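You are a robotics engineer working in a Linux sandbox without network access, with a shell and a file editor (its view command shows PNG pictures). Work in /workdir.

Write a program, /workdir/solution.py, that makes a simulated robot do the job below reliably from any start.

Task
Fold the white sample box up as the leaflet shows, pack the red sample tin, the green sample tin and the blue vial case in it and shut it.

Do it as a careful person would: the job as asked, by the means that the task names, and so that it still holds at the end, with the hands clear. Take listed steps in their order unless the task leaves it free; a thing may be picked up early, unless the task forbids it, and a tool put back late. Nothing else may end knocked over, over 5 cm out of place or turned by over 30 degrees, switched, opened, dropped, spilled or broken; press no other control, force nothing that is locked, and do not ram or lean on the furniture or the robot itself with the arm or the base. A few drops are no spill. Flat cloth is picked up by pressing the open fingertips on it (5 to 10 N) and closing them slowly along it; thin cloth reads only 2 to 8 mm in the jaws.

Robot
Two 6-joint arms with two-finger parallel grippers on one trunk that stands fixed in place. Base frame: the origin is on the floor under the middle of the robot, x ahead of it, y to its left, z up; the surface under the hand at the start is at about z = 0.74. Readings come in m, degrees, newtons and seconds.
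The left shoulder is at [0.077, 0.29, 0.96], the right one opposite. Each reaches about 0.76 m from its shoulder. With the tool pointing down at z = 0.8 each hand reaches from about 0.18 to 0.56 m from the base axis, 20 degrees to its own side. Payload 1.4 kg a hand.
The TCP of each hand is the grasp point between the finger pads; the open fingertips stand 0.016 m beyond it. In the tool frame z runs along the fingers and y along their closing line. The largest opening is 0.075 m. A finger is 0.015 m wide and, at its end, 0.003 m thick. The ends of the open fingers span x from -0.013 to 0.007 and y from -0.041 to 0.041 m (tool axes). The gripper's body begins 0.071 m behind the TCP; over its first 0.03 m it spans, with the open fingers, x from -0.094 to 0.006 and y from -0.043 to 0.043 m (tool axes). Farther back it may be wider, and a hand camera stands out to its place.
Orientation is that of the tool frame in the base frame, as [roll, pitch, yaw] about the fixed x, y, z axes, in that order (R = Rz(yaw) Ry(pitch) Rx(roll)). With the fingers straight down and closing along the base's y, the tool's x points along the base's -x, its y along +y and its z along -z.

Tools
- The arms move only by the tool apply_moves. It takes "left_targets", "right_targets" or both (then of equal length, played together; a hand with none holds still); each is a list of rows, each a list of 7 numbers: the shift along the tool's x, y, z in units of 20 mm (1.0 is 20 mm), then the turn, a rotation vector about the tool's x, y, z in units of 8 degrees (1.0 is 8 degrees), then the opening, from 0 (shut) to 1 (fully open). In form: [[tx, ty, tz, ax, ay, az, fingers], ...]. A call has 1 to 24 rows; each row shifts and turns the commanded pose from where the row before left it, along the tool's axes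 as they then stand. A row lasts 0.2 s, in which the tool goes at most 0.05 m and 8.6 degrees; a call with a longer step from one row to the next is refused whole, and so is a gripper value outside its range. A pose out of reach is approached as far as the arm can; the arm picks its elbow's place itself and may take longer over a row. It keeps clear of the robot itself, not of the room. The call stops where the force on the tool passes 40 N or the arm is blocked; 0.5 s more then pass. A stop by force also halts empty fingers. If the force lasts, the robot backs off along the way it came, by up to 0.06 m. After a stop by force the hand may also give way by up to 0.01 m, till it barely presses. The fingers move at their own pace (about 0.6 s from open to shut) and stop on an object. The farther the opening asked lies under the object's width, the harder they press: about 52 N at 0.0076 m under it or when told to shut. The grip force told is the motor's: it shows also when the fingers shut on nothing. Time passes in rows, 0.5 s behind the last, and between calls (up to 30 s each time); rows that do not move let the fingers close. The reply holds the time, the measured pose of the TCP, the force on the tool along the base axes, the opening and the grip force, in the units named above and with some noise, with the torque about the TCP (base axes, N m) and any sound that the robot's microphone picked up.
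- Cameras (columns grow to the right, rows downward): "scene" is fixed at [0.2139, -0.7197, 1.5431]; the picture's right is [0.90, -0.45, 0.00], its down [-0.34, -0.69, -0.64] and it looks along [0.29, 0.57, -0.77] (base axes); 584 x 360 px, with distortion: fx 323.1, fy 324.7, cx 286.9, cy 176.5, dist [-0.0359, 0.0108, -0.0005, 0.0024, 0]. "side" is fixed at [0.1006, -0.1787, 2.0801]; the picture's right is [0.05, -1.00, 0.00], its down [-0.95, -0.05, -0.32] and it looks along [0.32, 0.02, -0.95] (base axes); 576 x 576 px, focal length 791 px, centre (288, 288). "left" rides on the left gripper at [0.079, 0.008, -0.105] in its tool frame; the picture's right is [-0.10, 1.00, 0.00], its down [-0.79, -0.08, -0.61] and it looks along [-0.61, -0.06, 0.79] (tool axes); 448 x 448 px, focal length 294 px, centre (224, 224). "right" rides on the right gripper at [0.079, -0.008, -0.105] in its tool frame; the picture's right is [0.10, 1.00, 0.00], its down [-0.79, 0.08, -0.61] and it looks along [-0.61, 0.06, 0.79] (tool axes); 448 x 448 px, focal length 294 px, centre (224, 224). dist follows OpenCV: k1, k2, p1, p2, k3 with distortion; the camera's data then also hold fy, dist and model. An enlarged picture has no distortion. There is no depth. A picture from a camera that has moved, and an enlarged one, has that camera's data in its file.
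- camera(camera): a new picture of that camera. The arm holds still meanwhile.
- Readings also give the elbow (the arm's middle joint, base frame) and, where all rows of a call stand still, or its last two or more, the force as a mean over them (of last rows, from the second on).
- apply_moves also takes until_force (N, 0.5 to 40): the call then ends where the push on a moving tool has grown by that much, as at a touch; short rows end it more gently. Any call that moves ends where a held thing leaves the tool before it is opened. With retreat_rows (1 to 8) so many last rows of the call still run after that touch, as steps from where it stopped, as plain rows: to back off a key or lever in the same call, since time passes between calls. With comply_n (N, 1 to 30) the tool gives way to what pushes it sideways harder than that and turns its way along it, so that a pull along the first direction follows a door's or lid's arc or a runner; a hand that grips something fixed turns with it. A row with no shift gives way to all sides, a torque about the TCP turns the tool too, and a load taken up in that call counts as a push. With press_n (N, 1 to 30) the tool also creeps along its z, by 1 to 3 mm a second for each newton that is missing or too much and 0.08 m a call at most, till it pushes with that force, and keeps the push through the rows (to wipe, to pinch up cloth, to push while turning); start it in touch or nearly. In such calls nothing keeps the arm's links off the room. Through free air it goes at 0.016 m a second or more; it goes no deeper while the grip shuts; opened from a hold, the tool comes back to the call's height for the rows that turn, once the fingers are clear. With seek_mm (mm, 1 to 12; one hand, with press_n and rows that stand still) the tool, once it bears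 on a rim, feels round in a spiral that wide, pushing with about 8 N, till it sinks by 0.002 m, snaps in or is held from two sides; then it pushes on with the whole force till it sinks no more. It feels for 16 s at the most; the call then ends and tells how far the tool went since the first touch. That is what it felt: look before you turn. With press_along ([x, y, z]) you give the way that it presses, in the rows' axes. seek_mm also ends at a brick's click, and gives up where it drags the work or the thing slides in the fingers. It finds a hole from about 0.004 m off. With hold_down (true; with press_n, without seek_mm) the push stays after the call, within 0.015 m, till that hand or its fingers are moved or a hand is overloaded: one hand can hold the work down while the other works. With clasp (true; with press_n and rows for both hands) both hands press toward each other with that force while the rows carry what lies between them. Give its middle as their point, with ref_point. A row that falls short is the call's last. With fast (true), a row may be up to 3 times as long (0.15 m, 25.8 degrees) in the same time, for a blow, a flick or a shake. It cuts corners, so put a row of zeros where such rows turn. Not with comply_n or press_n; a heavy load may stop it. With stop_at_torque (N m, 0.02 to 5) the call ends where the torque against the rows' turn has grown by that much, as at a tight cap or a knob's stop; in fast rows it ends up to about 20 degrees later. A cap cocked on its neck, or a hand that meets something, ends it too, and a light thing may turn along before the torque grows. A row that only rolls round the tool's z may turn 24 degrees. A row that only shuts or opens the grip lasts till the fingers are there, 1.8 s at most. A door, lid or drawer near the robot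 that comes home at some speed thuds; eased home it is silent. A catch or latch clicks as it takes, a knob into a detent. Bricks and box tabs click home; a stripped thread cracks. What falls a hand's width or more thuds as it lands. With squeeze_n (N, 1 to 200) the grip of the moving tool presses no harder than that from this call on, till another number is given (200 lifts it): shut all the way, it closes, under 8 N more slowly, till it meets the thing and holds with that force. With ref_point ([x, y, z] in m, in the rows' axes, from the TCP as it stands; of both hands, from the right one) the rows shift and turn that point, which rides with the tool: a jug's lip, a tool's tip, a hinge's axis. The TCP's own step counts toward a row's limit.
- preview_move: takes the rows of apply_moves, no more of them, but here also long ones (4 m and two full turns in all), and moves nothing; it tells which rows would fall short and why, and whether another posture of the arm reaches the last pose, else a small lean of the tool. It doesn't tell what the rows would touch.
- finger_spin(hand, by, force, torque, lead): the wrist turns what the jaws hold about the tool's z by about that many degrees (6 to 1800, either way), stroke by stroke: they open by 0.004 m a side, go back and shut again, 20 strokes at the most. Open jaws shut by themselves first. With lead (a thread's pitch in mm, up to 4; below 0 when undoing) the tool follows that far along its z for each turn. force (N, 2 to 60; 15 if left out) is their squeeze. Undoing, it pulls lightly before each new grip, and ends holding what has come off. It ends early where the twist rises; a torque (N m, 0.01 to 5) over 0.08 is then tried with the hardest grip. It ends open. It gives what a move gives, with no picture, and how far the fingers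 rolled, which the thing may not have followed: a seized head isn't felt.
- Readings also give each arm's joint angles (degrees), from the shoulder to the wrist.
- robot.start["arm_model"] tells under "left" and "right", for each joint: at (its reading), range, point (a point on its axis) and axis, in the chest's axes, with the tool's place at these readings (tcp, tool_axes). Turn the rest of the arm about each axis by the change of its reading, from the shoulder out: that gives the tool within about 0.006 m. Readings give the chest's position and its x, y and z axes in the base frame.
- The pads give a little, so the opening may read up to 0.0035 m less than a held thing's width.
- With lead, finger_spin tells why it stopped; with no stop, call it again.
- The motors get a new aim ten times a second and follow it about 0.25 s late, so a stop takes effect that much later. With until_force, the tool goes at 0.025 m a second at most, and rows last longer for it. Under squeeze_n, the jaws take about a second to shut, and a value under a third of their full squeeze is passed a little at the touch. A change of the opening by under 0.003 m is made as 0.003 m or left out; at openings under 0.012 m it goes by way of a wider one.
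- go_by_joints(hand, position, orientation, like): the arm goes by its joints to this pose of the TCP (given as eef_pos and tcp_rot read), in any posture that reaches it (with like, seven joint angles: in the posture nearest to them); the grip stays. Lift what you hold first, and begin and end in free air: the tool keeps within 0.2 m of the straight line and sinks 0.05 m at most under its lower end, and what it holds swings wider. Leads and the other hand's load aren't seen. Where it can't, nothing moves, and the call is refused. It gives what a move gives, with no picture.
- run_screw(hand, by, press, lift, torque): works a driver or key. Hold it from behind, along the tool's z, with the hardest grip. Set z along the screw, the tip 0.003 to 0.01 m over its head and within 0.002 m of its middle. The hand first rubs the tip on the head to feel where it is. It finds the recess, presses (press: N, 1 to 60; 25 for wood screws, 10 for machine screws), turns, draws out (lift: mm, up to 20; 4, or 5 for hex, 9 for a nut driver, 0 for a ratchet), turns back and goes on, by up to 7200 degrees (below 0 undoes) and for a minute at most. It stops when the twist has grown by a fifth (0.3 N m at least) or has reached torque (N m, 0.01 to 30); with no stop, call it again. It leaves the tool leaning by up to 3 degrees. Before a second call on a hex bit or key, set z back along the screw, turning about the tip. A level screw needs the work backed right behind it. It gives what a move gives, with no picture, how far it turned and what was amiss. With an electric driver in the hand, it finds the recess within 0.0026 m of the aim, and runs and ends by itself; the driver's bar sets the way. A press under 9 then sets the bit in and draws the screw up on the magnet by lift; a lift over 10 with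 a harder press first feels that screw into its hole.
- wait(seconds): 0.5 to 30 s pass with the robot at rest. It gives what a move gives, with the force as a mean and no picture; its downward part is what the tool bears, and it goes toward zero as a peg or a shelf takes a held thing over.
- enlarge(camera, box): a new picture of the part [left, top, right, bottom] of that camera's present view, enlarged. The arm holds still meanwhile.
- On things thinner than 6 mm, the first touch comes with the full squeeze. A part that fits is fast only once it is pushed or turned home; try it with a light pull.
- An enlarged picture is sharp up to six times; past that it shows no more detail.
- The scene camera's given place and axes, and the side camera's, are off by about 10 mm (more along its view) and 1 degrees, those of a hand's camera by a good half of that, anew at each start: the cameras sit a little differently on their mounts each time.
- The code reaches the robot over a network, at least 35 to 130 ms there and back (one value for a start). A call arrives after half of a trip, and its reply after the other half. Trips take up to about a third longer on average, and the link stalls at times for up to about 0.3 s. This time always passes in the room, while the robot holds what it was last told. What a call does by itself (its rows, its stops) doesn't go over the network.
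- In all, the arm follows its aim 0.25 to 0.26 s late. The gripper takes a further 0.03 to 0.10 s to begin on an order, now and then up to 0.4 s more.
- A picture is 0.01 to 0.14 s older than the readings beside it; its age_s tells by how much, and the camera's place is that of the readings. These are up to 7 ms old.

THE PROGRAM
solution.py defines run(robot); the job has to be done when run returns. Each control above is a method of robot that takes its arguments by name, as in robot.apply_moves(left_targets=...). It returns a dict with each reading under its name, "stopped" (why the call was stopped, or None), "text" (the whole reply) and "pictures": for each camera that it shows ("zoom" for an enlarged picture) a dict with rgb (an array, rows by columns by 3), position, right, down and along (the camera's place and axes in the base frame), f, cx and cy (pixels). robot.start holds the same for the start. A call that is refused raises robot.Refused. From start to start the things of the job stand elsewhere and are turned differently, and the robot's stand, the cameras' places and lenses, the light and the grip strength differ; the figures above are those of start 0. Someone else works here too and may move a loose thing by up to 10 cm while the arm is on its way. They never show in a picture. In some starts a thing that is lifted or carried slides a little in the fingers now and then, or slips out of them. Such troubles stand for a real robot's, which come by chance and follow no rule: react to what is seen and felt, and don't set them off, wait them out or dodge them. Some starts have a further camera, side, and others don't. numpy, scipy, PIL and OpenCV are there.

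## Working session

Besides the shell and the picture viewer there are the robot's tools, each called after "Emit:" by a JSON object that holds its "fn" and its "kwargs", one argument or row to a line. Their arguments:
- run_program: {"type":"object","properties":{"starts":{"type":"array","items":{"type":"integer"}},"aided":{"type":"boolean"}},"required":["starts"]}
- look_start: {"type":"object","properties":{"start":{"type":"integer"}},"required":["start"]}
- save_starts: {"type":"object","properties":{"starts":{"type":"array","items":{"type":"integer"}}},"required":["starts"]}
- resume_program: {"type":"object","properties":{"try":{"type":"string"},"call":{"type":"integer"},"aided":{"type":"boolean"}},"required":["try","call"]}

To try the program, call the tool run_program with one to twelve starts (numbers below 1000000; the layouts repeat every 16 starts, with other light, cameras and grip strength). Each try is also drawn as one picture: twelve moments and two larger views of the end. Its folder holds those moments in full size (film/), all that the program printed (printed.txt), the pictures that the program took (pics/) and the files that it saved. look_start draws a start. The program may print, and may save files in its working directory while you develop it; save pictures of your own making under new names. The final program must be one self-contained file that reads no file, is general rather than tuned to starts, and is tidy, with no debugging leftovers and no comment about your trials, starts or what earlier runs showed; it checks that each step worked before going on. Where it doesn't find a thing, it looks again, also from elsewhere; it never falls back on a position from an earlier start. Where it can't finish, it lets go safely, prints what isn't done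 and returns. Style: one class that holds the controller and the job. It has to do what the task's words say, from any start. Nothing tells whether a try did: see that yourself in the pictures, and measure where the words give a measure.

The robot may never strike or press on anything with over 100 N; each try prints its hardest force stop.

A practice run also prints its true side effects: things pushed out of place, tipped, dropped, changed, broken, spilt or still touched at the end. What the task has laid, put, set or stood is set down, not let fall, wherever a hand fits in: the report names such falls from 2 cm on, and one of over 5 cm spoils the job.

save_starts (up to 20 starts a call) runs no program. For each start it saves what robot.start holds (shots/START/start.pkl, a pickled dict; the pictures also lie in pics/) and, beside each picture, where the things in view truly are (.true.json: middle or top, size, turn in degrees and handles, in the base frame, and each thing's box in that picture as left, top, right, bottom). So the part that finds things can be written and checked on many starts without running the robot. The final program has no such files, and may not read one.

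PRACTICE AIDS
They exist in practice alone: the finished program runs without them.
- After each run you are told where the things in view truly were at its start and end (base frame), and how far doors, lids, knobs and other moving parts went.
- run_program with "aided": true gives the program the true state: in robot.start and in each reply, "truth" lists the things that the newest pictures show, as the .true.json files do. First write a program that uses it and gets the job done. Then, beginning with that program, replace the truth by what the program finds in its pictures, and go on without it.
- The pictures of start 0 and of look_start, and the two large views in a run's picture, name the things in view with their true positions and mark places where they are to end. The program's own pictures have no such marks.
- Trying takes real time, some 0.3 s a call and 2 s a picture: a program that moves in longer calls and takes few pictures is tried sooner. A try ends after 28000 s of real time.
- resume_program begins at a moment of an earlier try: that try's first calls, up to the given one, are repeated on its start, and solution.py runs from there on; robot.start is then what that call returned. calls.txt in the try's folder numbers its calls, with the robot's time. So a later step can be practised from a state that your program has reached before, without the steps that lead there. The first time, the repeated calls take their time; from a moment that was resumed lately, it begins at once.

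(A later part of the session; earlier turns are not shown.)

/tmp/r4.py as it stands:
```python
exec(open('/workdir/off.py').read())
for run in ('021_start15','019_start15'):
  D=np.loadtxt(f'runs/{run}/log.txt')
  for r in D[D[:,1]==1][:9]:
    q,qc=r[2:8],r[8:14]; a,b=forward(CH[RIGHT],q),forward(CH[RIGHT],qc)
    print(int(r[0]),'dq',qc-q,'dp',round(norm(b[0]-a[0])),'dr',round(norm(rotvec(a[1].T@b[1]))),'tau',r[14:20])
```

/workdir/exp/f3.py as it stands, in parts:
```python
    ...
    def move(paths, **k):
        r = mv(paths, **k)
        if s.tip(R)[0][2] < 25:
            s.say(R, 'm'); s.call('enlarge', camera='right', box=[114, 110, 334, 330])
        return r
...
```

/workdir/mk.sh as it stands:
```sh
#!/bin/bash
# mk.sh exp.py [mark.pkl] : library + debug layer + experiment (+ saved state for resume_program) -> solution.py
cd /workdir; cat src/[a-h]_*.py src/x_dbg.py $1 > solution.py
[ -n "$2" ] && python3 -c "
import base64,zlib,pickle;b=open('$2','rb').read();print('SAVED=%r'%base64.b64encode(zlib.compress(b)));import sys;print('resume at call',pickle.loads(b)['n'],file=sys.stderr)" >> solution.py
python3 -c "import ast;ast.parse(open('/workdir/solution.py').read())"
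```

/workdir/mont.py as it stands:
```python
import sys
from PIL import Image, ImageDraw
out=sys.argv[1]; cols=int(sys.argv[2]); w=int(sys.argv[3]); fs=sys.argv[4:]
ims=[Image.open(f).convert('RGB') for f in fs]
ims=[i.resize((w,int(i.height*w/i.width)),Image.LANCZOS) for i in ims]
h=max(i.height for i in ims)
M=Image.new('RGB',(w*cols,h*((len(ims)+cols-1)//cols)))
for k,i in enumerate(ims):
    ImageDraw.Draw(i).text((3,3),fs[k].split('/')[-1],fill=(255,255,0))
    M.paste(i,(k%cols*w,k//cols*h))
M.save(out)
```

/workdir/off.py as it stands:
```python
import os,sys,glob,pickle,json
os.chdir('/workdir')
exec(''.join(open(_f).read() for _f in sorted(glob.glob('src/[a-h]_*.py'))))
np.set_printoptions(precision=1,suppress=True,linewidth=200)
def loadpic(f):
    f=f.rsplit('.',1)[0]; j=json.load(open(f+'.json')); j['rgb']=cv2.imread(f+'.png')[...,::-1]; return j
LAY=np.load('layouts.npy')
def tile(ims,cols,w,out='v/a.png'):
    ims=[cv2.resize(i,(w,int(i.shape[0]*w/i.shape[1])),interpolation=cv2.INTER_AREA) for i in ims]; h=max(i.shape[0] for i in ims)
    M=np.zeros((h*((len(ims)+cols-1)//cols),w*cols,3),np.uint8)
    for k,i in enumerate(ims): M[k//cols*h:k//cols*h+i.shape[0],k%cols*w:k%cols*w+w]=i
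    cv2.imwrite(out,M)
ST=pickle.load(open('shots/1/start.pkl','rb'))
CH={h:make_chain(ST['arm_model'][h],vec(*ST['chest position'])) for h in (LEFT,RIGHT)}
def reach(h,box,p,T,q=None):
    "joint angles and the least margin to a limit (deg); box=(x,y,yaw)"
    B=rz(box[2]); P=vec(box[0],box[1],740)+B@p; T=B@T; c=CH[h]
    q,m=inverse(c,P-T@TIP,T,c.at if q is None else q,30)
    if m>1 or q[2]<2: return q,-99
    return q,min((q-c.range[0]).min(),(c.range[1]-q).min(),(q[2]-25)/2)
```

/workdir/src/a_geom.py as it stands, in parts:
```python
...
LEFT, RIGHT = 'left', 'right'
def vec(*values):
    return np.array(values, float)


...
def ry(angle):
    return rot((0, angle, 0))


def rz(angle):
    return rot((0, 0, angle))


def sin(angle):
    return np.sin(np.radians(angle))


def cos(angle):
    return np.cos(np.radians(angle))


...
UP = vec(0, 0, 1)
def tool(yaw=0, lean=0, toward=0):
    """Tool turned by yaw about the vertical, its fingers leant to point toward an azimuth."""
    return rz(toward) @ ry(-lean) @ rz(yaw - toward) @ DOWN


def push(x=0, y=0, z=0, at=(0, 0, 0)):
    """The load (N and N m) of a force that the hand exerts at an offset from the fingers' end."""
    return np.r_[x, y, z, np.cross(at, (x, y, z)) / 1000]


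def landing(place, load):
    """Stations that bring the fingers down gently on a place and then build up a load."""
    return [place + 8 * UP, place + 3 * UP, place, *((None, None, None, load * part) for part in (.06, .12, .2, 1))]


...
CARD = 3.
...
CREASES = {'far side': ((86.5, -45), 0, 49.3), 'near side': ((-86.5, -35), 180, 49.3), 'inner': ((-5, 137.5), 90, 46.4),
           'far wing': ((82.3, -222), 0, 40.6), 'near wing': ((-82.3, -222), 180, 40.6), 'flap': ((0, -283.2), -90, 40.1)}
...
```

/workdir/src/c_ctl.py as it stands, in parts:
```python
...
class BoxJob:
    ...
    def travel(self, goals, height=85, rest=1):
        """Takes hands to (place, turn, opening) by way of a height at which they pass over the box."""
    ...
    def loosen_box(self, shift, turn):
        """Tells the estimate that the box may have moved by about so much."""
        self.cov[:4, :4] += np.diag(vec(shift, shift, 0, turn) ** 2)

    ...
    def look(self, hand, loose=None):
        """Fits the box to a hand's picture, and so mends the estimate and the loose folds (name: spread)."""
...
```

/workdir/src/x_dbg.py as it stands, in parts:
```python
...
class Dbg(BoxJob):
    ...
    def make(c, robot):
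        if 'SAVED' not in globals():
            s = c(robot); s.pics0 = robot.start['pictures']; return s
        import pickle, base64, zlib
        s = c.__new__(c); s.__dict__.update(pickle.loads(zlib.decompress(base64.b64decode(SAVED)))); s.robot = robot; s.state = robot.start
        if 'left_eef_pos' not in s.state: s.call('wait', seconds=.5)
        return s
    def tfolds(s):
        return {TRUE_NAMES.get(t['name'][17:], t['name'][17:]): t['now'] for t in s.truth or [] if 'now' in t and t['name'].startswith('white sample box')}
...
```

Emit:
{"fn": "resume_program", "kwargs": {
  "try": "044_start15",
  "call": 32,
  "aided": true
}}

```text
start 15: the program ran to its end; ended at 93 s after 14 calls; force stops 0; side effects: none; picture: runs/045_start15/film.png
truly, at the start (base frame, m): white sample box middle [0.353, -0.045, 0.741], turned -172.0 degrees; red sample tin middle [0.588, 0.24, 0.75], turned 145.0 degrees; white sample box inside top [0.353, -0.047, 0.743], turned -172.0 degrees; green sample tin middle [0.267, 0.242, 0.75], turned -108.0 degrees; blue vial case middle [0.358, 0.295, 0.75], turned -3.0 degrees; white sample box right side middle [0.243, -0.061, 0.741], turned to 0.0 degrees (shut 90.0, open 0.0); white sample box right front ear middle [0.228, 0.045, 0.741], turned to -0.0 degrees (shut 90.0, open 0.0); white sample box front wall middle [0.338, 0.06, 0.741], turned to -0.0 degrees (shut 90.0, open 0.0); white sample box wall top middle [0.334, 0.088, 0.741], turned to -0.0 degrees (shut 90.0, open 0.0); white sample box inner wall middle [0.33, 0.115, 0.741], turned to 0.0 degrees (shut 90.0, open 0.0); white sample box right back ear middle [0.258, -0.166, 0.741], turned to 0.0 degrees (shut 90.0, open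 0.0); white sample box back wall middle [0.368, -0.15, 0.741], turned to -0.0 degrees (shut 90.0, open 0.0); white sample box left side middle [0.463, -0.029, 0.741], turned to 0.0 degrees (shut 90.0, open 0.0); white sample box left front ear middle [0.447, 0.077, 0.741], turned to -0.0 degrees (shut 90.0, open 0.0); white sample box left back ear middle [0.478, -0.134, 0.741], turned to 0.0 degrees (shut 90.0, open 0.0); white sample box right lid wing middle [0.283, -0.268, 0.741], turned to 0.0 degrees (shut 90.0, open 0.0)
truly, at the end (base frame, m): white sample box middle [0.398, -0.055, 0.741], turned -179.0 degrees; red sample tin middle [0.588, 0.24, 0.75], turned 145.0 degrees; white sample box inside top [0.398, -0.057, 0.743], turned -179.0 degrees; green sample tin middle [0.267, 0.242, 0.75], turned -108.0 degrees; blue vial case middle [0.358, 0.295, 0.75], turned -3.0 degrees; white sample box right side middle [0.287, -0.058, 0.742], turned to 0.0 degrees (shut 90.0, open 0.0); white sample box right back ear middle [0.29, -0.163, 0.742], turned to 1.1 degrees (shut 90.0, open 0.0); white sample box back wall middle [0.401, -0.161, 0.742], turned to 0.0 degrees (shut 90.0, open 0.0); white sample box inner wall middle [0.395, 0.106, 0.742], turned to -0.0 degrees (shut 90.0, open 0.0); white sample box right front ear middle [0.285, 0.05, 0.742], turned to 0.3 degrees (shut 90.0, open 0.0); white sample box wall top middle [0.395, 0.079, 0.742], turned to -0.0 degrees (shut 90.0, open 0.0); white sample box right lid wing middle [0.302, -0.268, 0.742], turned to 0.1 degrees (shut 90.0, open 0.0); white sample box front wall middle [0.396, 0.051, 0.742], turned to 0.4 degrees (shut 90.0, open 0.0); white sample box left side middle [0.488, -0.053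, 0.766], turned to 81.5 degrees (shut 90.0, open 0.0); white sample box lid middle [0.403, -0.262, 0.742], turned to -0.0 degrees (shut 90.0, open 0.0); white sample box left back ear middle [0.492, -0.159, 0.766], turned to -2.2 degrees (shut 90.0, open 0.0)
truly, parts that move: white sample box right side turns from 90 (shut) to 0 (open) degrees: 0 at the start, 0 to 1.1 on the way, 0 at the end; white sample box right front ear turns from 90 (shut) to 0 (open) degrees: -0 at the start, -0 to 0.3 on the way, 0.3 at the end; white sample box front wall turns from 90 (shut) to 0 (open) degrees: -0 at the start, -0 to 0.6 on the way, 0.4 at the end; white sample box wall top turns from 90 (shut) to 0 (open) degrees: -0 at the start, -0 to -0 on the way, -0 at the end; white sample box inner wall turns from 90 (shut) to 0 (open) degrees: 0 at the start, 0 to 0 on the way, -0 at the end; white sample box right back ear turns from 90 (shut) to 0 (open) degrees: 0 at the start, 0 to 1.1 on the way, 1.1 at the end; white sample box back wall turns from 90 (shut) to 0 (open) degrees: -0 at the start, -0 to 0.7 on the way, 0 at the end; white sample box left side turns from 90 (shut) to 0 (open) degrees: 0 at the start, 0 to 141.9 on the way, 81.5 at the end
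roll, skew 46 16
34 look r ok 190 / 223 dp [ 3.2 -6.5 -2.3] dr [-0.6 -0.2  0.5] 
35 m r [-117.7  -40.9   -2.4] e [-9.1 -5.9 -3.4] r [-0.8  1.8  0.2] F [ 2.1 -1.2 22.8] w 63.5 g 0 fbe=-2 fs=82 nbe=1 | d [ 0.1 2.7 -0.6 0.8] t0
37 m r [-118.2  -39.7   -0.8] e [-6.5 -4.8 -2.4] r [-0.2  1.   0.4] F [ 2.3  1.  16.9] w 45.6 g 5 fbe=-2 fs=82 nbe=1 ns=1 | d [-0.9 2.7 -0.6 0.8] t0
39 m r [-118.   -39.6   -0.7] e [-6.9 -4.7 -2.4] r [-0.2  1.1  0.3] F [ 3.4  0.1 13.9] w 48.3 g 0 fbe=-2 fs=82 nbe=1 ns=1 | d [ 1.1 2.7 -0.6 0.8] t0
41 m r [-117.3  -42.1   -1.2] e [-4.2 -6.8 -2.5] r [-0.4  0.6 -0.1] F [-4.   0.9 14.2] w 40.7 g 17 fbe=-2 fs=82 nbe=1 | d [-0.9 2.7 -0.6 0.8] t0
43 m r [-107.4  -42.3    9.6] e [-2.5 -7.3 -9.3] r [-1.8 -0.3  0.6] F [-7.4 -2.2 17.7] w 36.9 g 0 fbe=-2 fs=82 nbe=1 | d [-0.9 2.7 -0.6 0.8] t0
45 roll r [-107.4  -42.4    9.7] e [-2.5 -7.4 -9.2] r [-1.5 -0.2  0.8] F [-7.5 -1.9 17.8] w 36.9 g 0 fbe=-2 fs=82 nbe=1 | d [-0.9 2.7 -0.6 0.8] t0
False
```

```bash
cd /workdir && python3 mont.py v/a.png 3 480 $(ls runs/045_start15/pics/*zoom*.png | tail -6)
```

```text
(no output)
```

View /workdir/v/a.png

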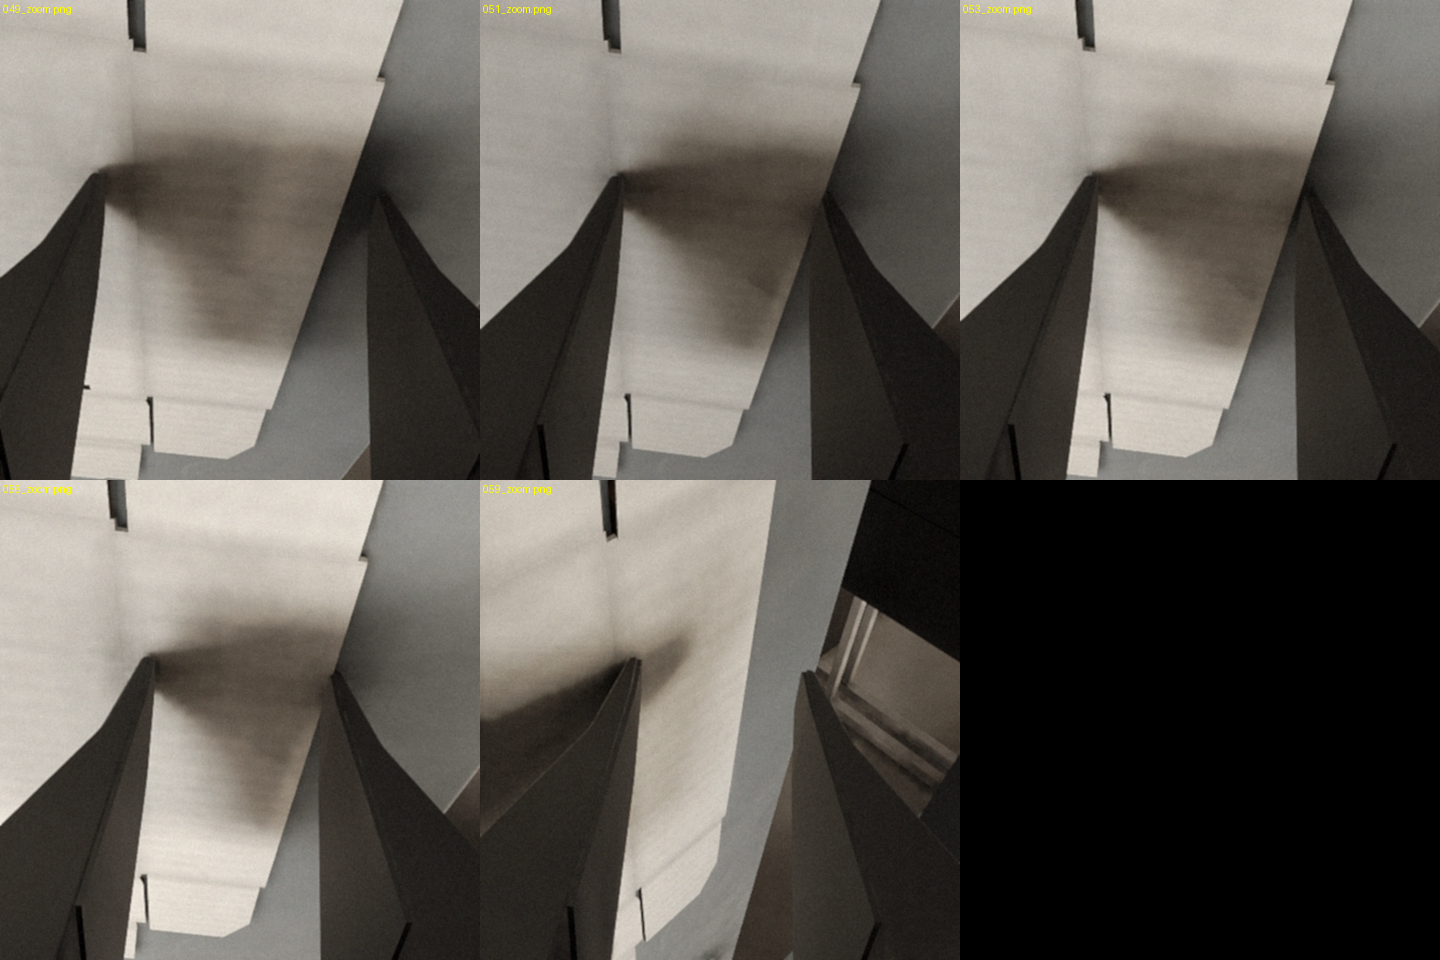

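```bash
cd /workdir && cut -c1-170 runs/034_start15/printed.txt | head -70; cat exp/r4.py | head -60
```

```text
 c46/g6/a-0 o48/g0/a0 b44/g8/a0 r44/g7/a11 r44/g7/a22 r44/g7/a33 r44/g7/a44
   far side 18 fs=17 fw=1 | d [ 4.4 5.1 -0.5 0.3] t0
 c46/g8/a1 o46/g7/a1 b46/g7/a1 r46/g7/a12 r46/g6/a23 r44/g6/a35 r44/g7/a46
   near side 18 fs=17 ns=18 nw=1 | d [4.2 2.8 0.5 1.7] t0
 c36/g4/a0 o39/g0/a0 b35/g8/a0 r35/g8/a12 r35/g7/a23 r35/g7/a34 r35/g7/a45
   near wing 18 fw=1 ns=18 nw=18 | d [4. 5. 0.5 0.6] t0
 c37/g8/a2 o40/g0/a0 b36/g14/a0 r36/g13/a12 r36/g13/a23 r36/g12/a33 r36/g12/a44
   far wing 18 fs=17 fw=17 ns=18 nw=18 | d [3.7 6.8 0.5 1. ] t0
 c36/g8/a0 o39/g0/a0 b36/g10/a0 r36/g9/a10 r36/g9/a21 r36/g10/a32 r36/g9/a43
   flap 18 fw=17 flap=16 nw=18 | d [3.6 7.9 0.5 0.6] t0
 c44/g13/a1 o43/g11/a1 b43/g10/a1 r43/g10/a9 r43/g8/a18 r43/g8/a27 r43/g8/a37
   inner 9 fs=17 fw=17 flap=16 inner=11 ns=18 nw=18 top=-1 | d [4.6 9.2 0.5 1.4] t0


def run(robot):
    s = Dbg.make(robot); R = RIGHT; L = LEFT
    if 'SAVED' not in globals(): s.to_standard(); s.mark('std')
    s.PIECE = 6
    Dbg.look = lambda s, h, l=None: BoxJob.look(s, h, l)
    Dbg.trace = lambda s, h, tag: print(f" {tag[0]}{s.state[h+'_width']*1000:.0f}/g{s.state[h+'_grip_force']:.0f}/a{s.tfolds()[nm]:.0f}", end='')
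    for h, nm, hinge, outward, length, yaw in ((R, 'far side', (86.5, -50), 0, 49.3, 90), (R, 'near side', (-86.5, -30), 180, 49.3, 90), (R, 'near wing', (-82.3, -220), 180, 40.6, 90),
                                            (R, 'far wing', (82.3, -220), 0, 40.6, 90), (R, 'flap', (0, -283.2), -90, 40.1, 0), (L, 'inner', (-5, 137.5), 90, 46.4, 0)):
        out = rz(outward)[:, 0]
        try:
            s.travel({h: (vec(*hinge, 60)+out*(length-33), tool(yaw), 75)}, height=70, rest=2); s.look(h)
            s.folds[nm] = s.pinch(h, hinge, outward, length, yaw, 42 if h == R else 36)
        except Mishap as e: print(nm, e); return
        s.folds[nm] = s.tfolds()[nm]; s.look(h, {nm: 8}); print('\n  ', nm, round(s.folds[nm]), s.ang())
```

```bash
cd /workdir && cat > exp/f4.py <<'EOF'


def trial(s, hand, name, variant, bias, skew, N=20, top=9):
    spot, outward, length = CREASES[name]
    out, hinge = rz(outward)[:, 0], vec(*spot, CARD)
    def station(inset, lean, width, opening=None, force=N, share=1., inward=0):
        along = out * cos(lean) + UP * sin(lean)
        return (hinge - inset * out + along * width / 2, tool((outward + 90) % 180, lean+bias, outward) @ ry(-skew),
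                opening or width, push(*(-force * UP - inward * along), at=-along * width / 2 * share))
    def tr(t): print(f" {t}{s.state[hand+'_width']*1000-length:.1f}/g{s.state[hand+'_grip_force']:.0f}/a{s.tfolds().get(name,-9):.1f}/N{s.state[hand+'_wrist_force'][2]:.0f}", end='')
    print(name, variant, bias, skew, N, end=':')
    tilt = -3.5 if variant == 'A' else -6
    down = station(10, tilt, length + 15, share=.2)
    s.move({hand: [(down[0] + 25 * UP, *down[1:3]), *landing(down[0], down[3])]}, step=15, squeeze_n=200)
    if variant == 'A':
        span = length-5
        s.move({hand: [station(min(10, width - length + 2), tilt, width, share=.2) for width in np.linspace(length + 15, span, 6)[1:]]}, rest=1); tr('c')
        s.move({hand: [station(-3, tilt, span, span + 4, share=.7)]}, rest=1)
        s.move({hand: [station(-3, tilt, span, span - 8, share=.7, inward=4)]}, rest=4, squeeze_n=10); tr('b'); op = span-8
    else:
        span = length-1
        s.move({hand: [station(min(10, width - length + 2), tilt, width, share=.2) for width in np.linspace(length + 15, span, 5)[1:]]}, rest=1); tr('c')
        tilt = -3; span = length-5; op = length-6
        s.move({hand: [station(1, tilt, length-1, share=1, inward=3)]}); tr('u')
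        s.move({hand: [station(-3, tilt, span, op, inward=3)]}, rest=2); tr('b')
    s.move({hand: [station(-3, lean, span, op, inward=4) for lean in np.linspace(tilt, top, 7)[1:]]}); tr('r')
    s.move({hand: [station(-3, top, span+8, 70, force=8), station(-3, 0, 70, force=0), down[0]+25*UP]}, step=35, rest=1, squeeze_n=200)
    print()

def run(robot):
    s = Dbg.make(robot); R = RIGHT; L = LEFT
    Dbg.look = lambda s, h, l=None: BoxJob.look(s, h, l)
    for name, skew in (('near side', 16), ('near side', 0), ('near wing', 8)):
        spot = CREASES[name][0]
        s.travel({R: (vec(spot[0]-20, spot[1], 50), tool(90) @ ry(-skew), 75)}); s.look(R)
        for variant in 'AB':
            for bias in (0, -2, 2):
                trial(s, R, name, variant, bias, skew); s.loosen_box(3, 1); s.look(R)
EOF
./mk.sh exp/f4.py runs/044_start15/mark_carried.pkl
```

```text
resume at call 32
```

Emit:
{"fn": "resume_program", "kwargs": {
  "try": "044_start15",
  "call": 32,
  "aided": true
}}

```text
start 15: the program crashed; ended at 218 s after 92 calls; force stops 1, the hardest at 40 N; side effects: shipper lid is still touched; picture: runs/046_start15/film.png
truly, at the start (base frame, m): white sample box middle [0.353, -0.045, 0.741], turned -172.0 degrees; red sample tin middle [0.588, 0.24, 0.75], turned 145.0 degrees; white sample box inside top [0.353, -0.047, 0.743], turned -172.0 degrees; green sample tin middle [0.267, 0.242, 0.75], turned -108.0 degrees; blue vial case middle [0.358, 0.295, 0.75], turned -3.0 degrees; white sample box right side middle [0.243, -0.061, 0.741], turned to 0.0 degrees (shut 90.0, open 0.0); white sample box right front ear middle [0.228, 0.045, 0.741], turned to -0.0 degrees (shut 90.0, open 0.0); white sample box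 front wall middle [0.338, 0.06, 0.741], turned to -0.0 degrees (shut 90.0, open 0.0); white sample box wall top middle [0.334, 0.088, 0.741], turned to -0.0 degrees (shut 90.0, open 0.0); white sample box inner wall middle [0.33, 0.115, 0.741], turned to 0.0 degrees (shut 90.0, open 0.0); white sample box right back ear middle [0.258, -0.166, 0.741], turned to 0.0 degrees (shut 90.0, open 0.0); white sample box back wall middle [0.368, -0.15, 0.741], turned to -0.0 degrees (shut 90.0, open 0.0); white sample box left side middle [0.463, -0.029, 0.741], turned to 0.0 degrees (shut 90.0, open 0.0); white sample box left front ear middle [0.447, 0.077, 0.741], turned to -0.0 degrees (shut 90.0, open 0.0); white sample box left back ear middle [0.478, -0.134, 0.741], turned to 0.0 degrees (shut 90.0, open 0.0); white sample box right lid wing middle [0.283, -0.268, 0.741], turned to 0.0 degrees (shut 90.0, open 0.0)
truly, at the end (base frame, m): white sample box middle [0.386, -0.056, 0.742], turned 180.0 degrees; red sample tin middle [0.588, 0.24, 0.75], turned 145.0 degrees; white sample box inside top [0.386, -0.058, 0.743], turned 180.0 degrees; green sample tin middle [0.267, 0.242, 0.75], turned -108.0 degrees; blue vial case middle [0.358, 0.295, 0.75], turned -3.0 degrees; white sample box right lid wing middle [0.285, -0.266, 0.742], turned to 0.3 degrees (shut 90.0, open 0.0); white sample box lid middle [0.386, -0.263, 0.741], turned to 0.1 degrees (shut 90.0, open 0.0); white sample box right back ear middle [0.275, -0.161, 0.742], turned to 1.2 degrees (shut 90.0, open 0.0); white sample box lid flap middle [0.385, -0.36, 0.742], turned to 0.2 degrees (shut 90.0, open 0.0); white sample box back wall middle [0.386, -0.162, 0.742], turned to -0.1 degrees (shut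 90.0, open 0.0); white sample box inner wall middle [0.387, 0.106, 0.742], turned to -0.1 degrees (shut 90.0, open 0.0); white sample box wall top middle [0.387, 0.078, 0.742], turned to -0.1 degrees (shut 90.0, open 0.0); white sample box right front ear middle [0.276, 0.052, 0.742], turned to 0.5 degrees (shut 90.0, open 0.0); white sample box front wall middle [0.387, 0.05, 0.742], turned to 0.3 degrees (shut 90.0, open 0.0); white sample box left lid wing middle [0.486, -0.267, 0.742], turned to 0.1 degrees (shut 90.0, open 0.0); white sample box right side middle [0.275, -0.056, 0.742], turned to 0.2 degrees (shut 90.0, open 0.0)
truly, parts that move: white sample box right side turns from 90 (shut) to 0 (open) degrees: 0 at the start, 0 to 13.7 on the way, 0.2 at the end; white sample box right front ear turns from 90 (shut) to 0 (open) degrees: -0 at the start, -0 to 0.5 on the way, 0.5 at the end; white sample box front wall turns from 90 (shut) to 0 (open) degrees: -0 at the start, -0 to 0.7 on the way, 0.3 at the end; white sample box wall top turns from 90 (shut) to 0 (open) degrees: -0 at the start, -0.1 to -0 on the way, -0.1 at the end; white sample box inner wall turns from 90 (shut) to 0 (open) degrees: 0 at the start, -0.1 to 0 on the way, -0.1 at the end; white sample box right back ear turns from 90 (shut) to 0 (open) degrees: 0 at the start, 0 to 1.4 on the way, 1.2 at the end; white sample box back wall turns from 90 (shut) to 0 (open) degrees: -0 at the start, -0.1 to 0.2 on the way, -0.1 at the end; white sample box left side turns from 90 (shut) to 0 (open) degrees: 0 at the start, 0 to 81.9 on the way, 81 at the end
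near side A 0 16 20: c-4.1/g6/a0.0/N17 b-5.2/g7/a0.0/N16 r-5.2/g6/a11.9/N21
near side A -2 16 20: c-4.8/g0/a0.0/N19 b-10.9/g6/a0.1/N15 r-12.8/g0/a0.1/N21
near side A 2 16 20: c-4.1/g5/a0.0/N17 b-4.5/g12/a0.1/N14 r-4.5/g11/a12.2/N22
near side B 0 16 20: c-1.0/g0/a0.2/N20 u-1.0/g0/a0.2/N24 b-4.5/g8/a0.0/N16 r-4.5/g8/a11.6/N22
near side B -2 16 20: c-1.0/g0/a0.2/N24 u-0.7/g0/a0.0/N26 b-5.2/g4/a0.0/N20 r-6.4/g0/a0.1/N21
near side B 2 16 20: c-1.0/g1/a0.1/N20 u-1.0/g2/a2.0/N24 b-2.6/g18/a2.4/N18 r-2.9/g17/a13.7/N21
near side A 0 0 20: c-2.9/g8/a0.9/N17 b-4.5/g7/a0.0/N14 r-4.8/g7/a11.4/N19
near side A -2 0 20: c-5.6/g0/a-0.0/N17 b-10.5/g9/a0.1/N15 r-10.5/g9/a11.0/N21
near side A 2 0 20: c-3.3/g9/a0.8/N18 b-4.1/g12/a0.2/N13 r-4.1/g10/a12.1/N20
near side B 0 0 20: c-1.0/g0/a0.0/N19 u-1.0/g0/a0.1/N21 b-5.2/g4/a0.0/N16 r-5.2/g4/a11.5/N20
near side B -2 0 20: c-1.8/g0/a0.1/N19 u-1.4/g0/a0.0/N21 b-6.0/g0/a0.0/N18 r-6.4/g0/a0.0/N21
near side B 2 0 20: c-1.8/g0/a0.0/N18 u-1.8/g0/a0.9/N22 b-2.6/g20/a0.9/N16 r-3.3/g16/a12.4/N22
near wing A 0 8 20:   MSG 124 stops so far: 1, the hardest at 40 N
   MSG 124 stopped in row 2 (right hand): the force on the tool passed its limit at 40 N (the readings are from after the stop); the commanded pose is now the measured one
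Traceback (most recent call last):
  File "solution.py", line 880, in run
    trial(s, R, name, variant, bias, skew); s.loosen_box(3, 1); s.look(R)
    ~~~~~^^^^^^^^^^^^^^^^^^^^^^^^^^^^^^^^^
  File "solution.py", line 859, in trial
    s.move({hand: [station(min(10, width - length + 2), tilt, width, share=.2) for width in np.linspace(length + 15, span, 6)[1:]]}, rest=1); tr('c')
    ~~~~~~^^^^^^^^^^^^^^^^^^^^^^^^^^^^^^^^^^^^^^^^^^^^^^^^^^^^^^^^^^^^^^^^^^^^^^^^^^^^^^^^^^^^^^^^^^^^^^^^^^^^^^^^^^^^^^^^^^^^^^^^^^^^^^^^^^
  File "solution.py", line 494, in move
    raise Mishap(f'a move was cut short ({trouble})')
<run_path>.Mishap: a move was cut short (stopped in row 2 (right hand): the force on the tool passed its limit at 40 N (the readings are from after the stop); the commanded pose is now the measured one)
```

```bash
cd /workdir; ls; wc -l src/*.py; cat mk.sh
```

```text
cal.pkl
dev.py
exp
kin.py
last.sh
layouts.npy
lib0.py
lib1.py
mk.sh
mont.py
off.py
old
pics
runs
shots
solution.py
src
start0
v
vis.py
  212 src/a_geom.py
  134 src/b_vision.py
  258 src/c_ctl.py
  166 src/d_fold.py
   72 src/x_dbg.py
  842 total
#!/bin/bash
# mk.sh exp.py [mark.pkl] : library + debug layer + experiment (+ saved state for resume_program) -> solution.py
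cd /workdir; cat src/[a-h]_*.py src/x_dbg.py $1 > solution.py
[ -n "$2" ] && python3 -c "
import base64,zlib,pickle;b=open('$2','rb').read();print('SAVED=%r'%base64.b64encode(zlib.compress(b)));import sys;print('resume at call',pickle.loads(b)['n'],file=sys.stderr)" >> solution.py
python3 -c "import ast;ast.parse(open('/workdir/solution.py').read())"
```

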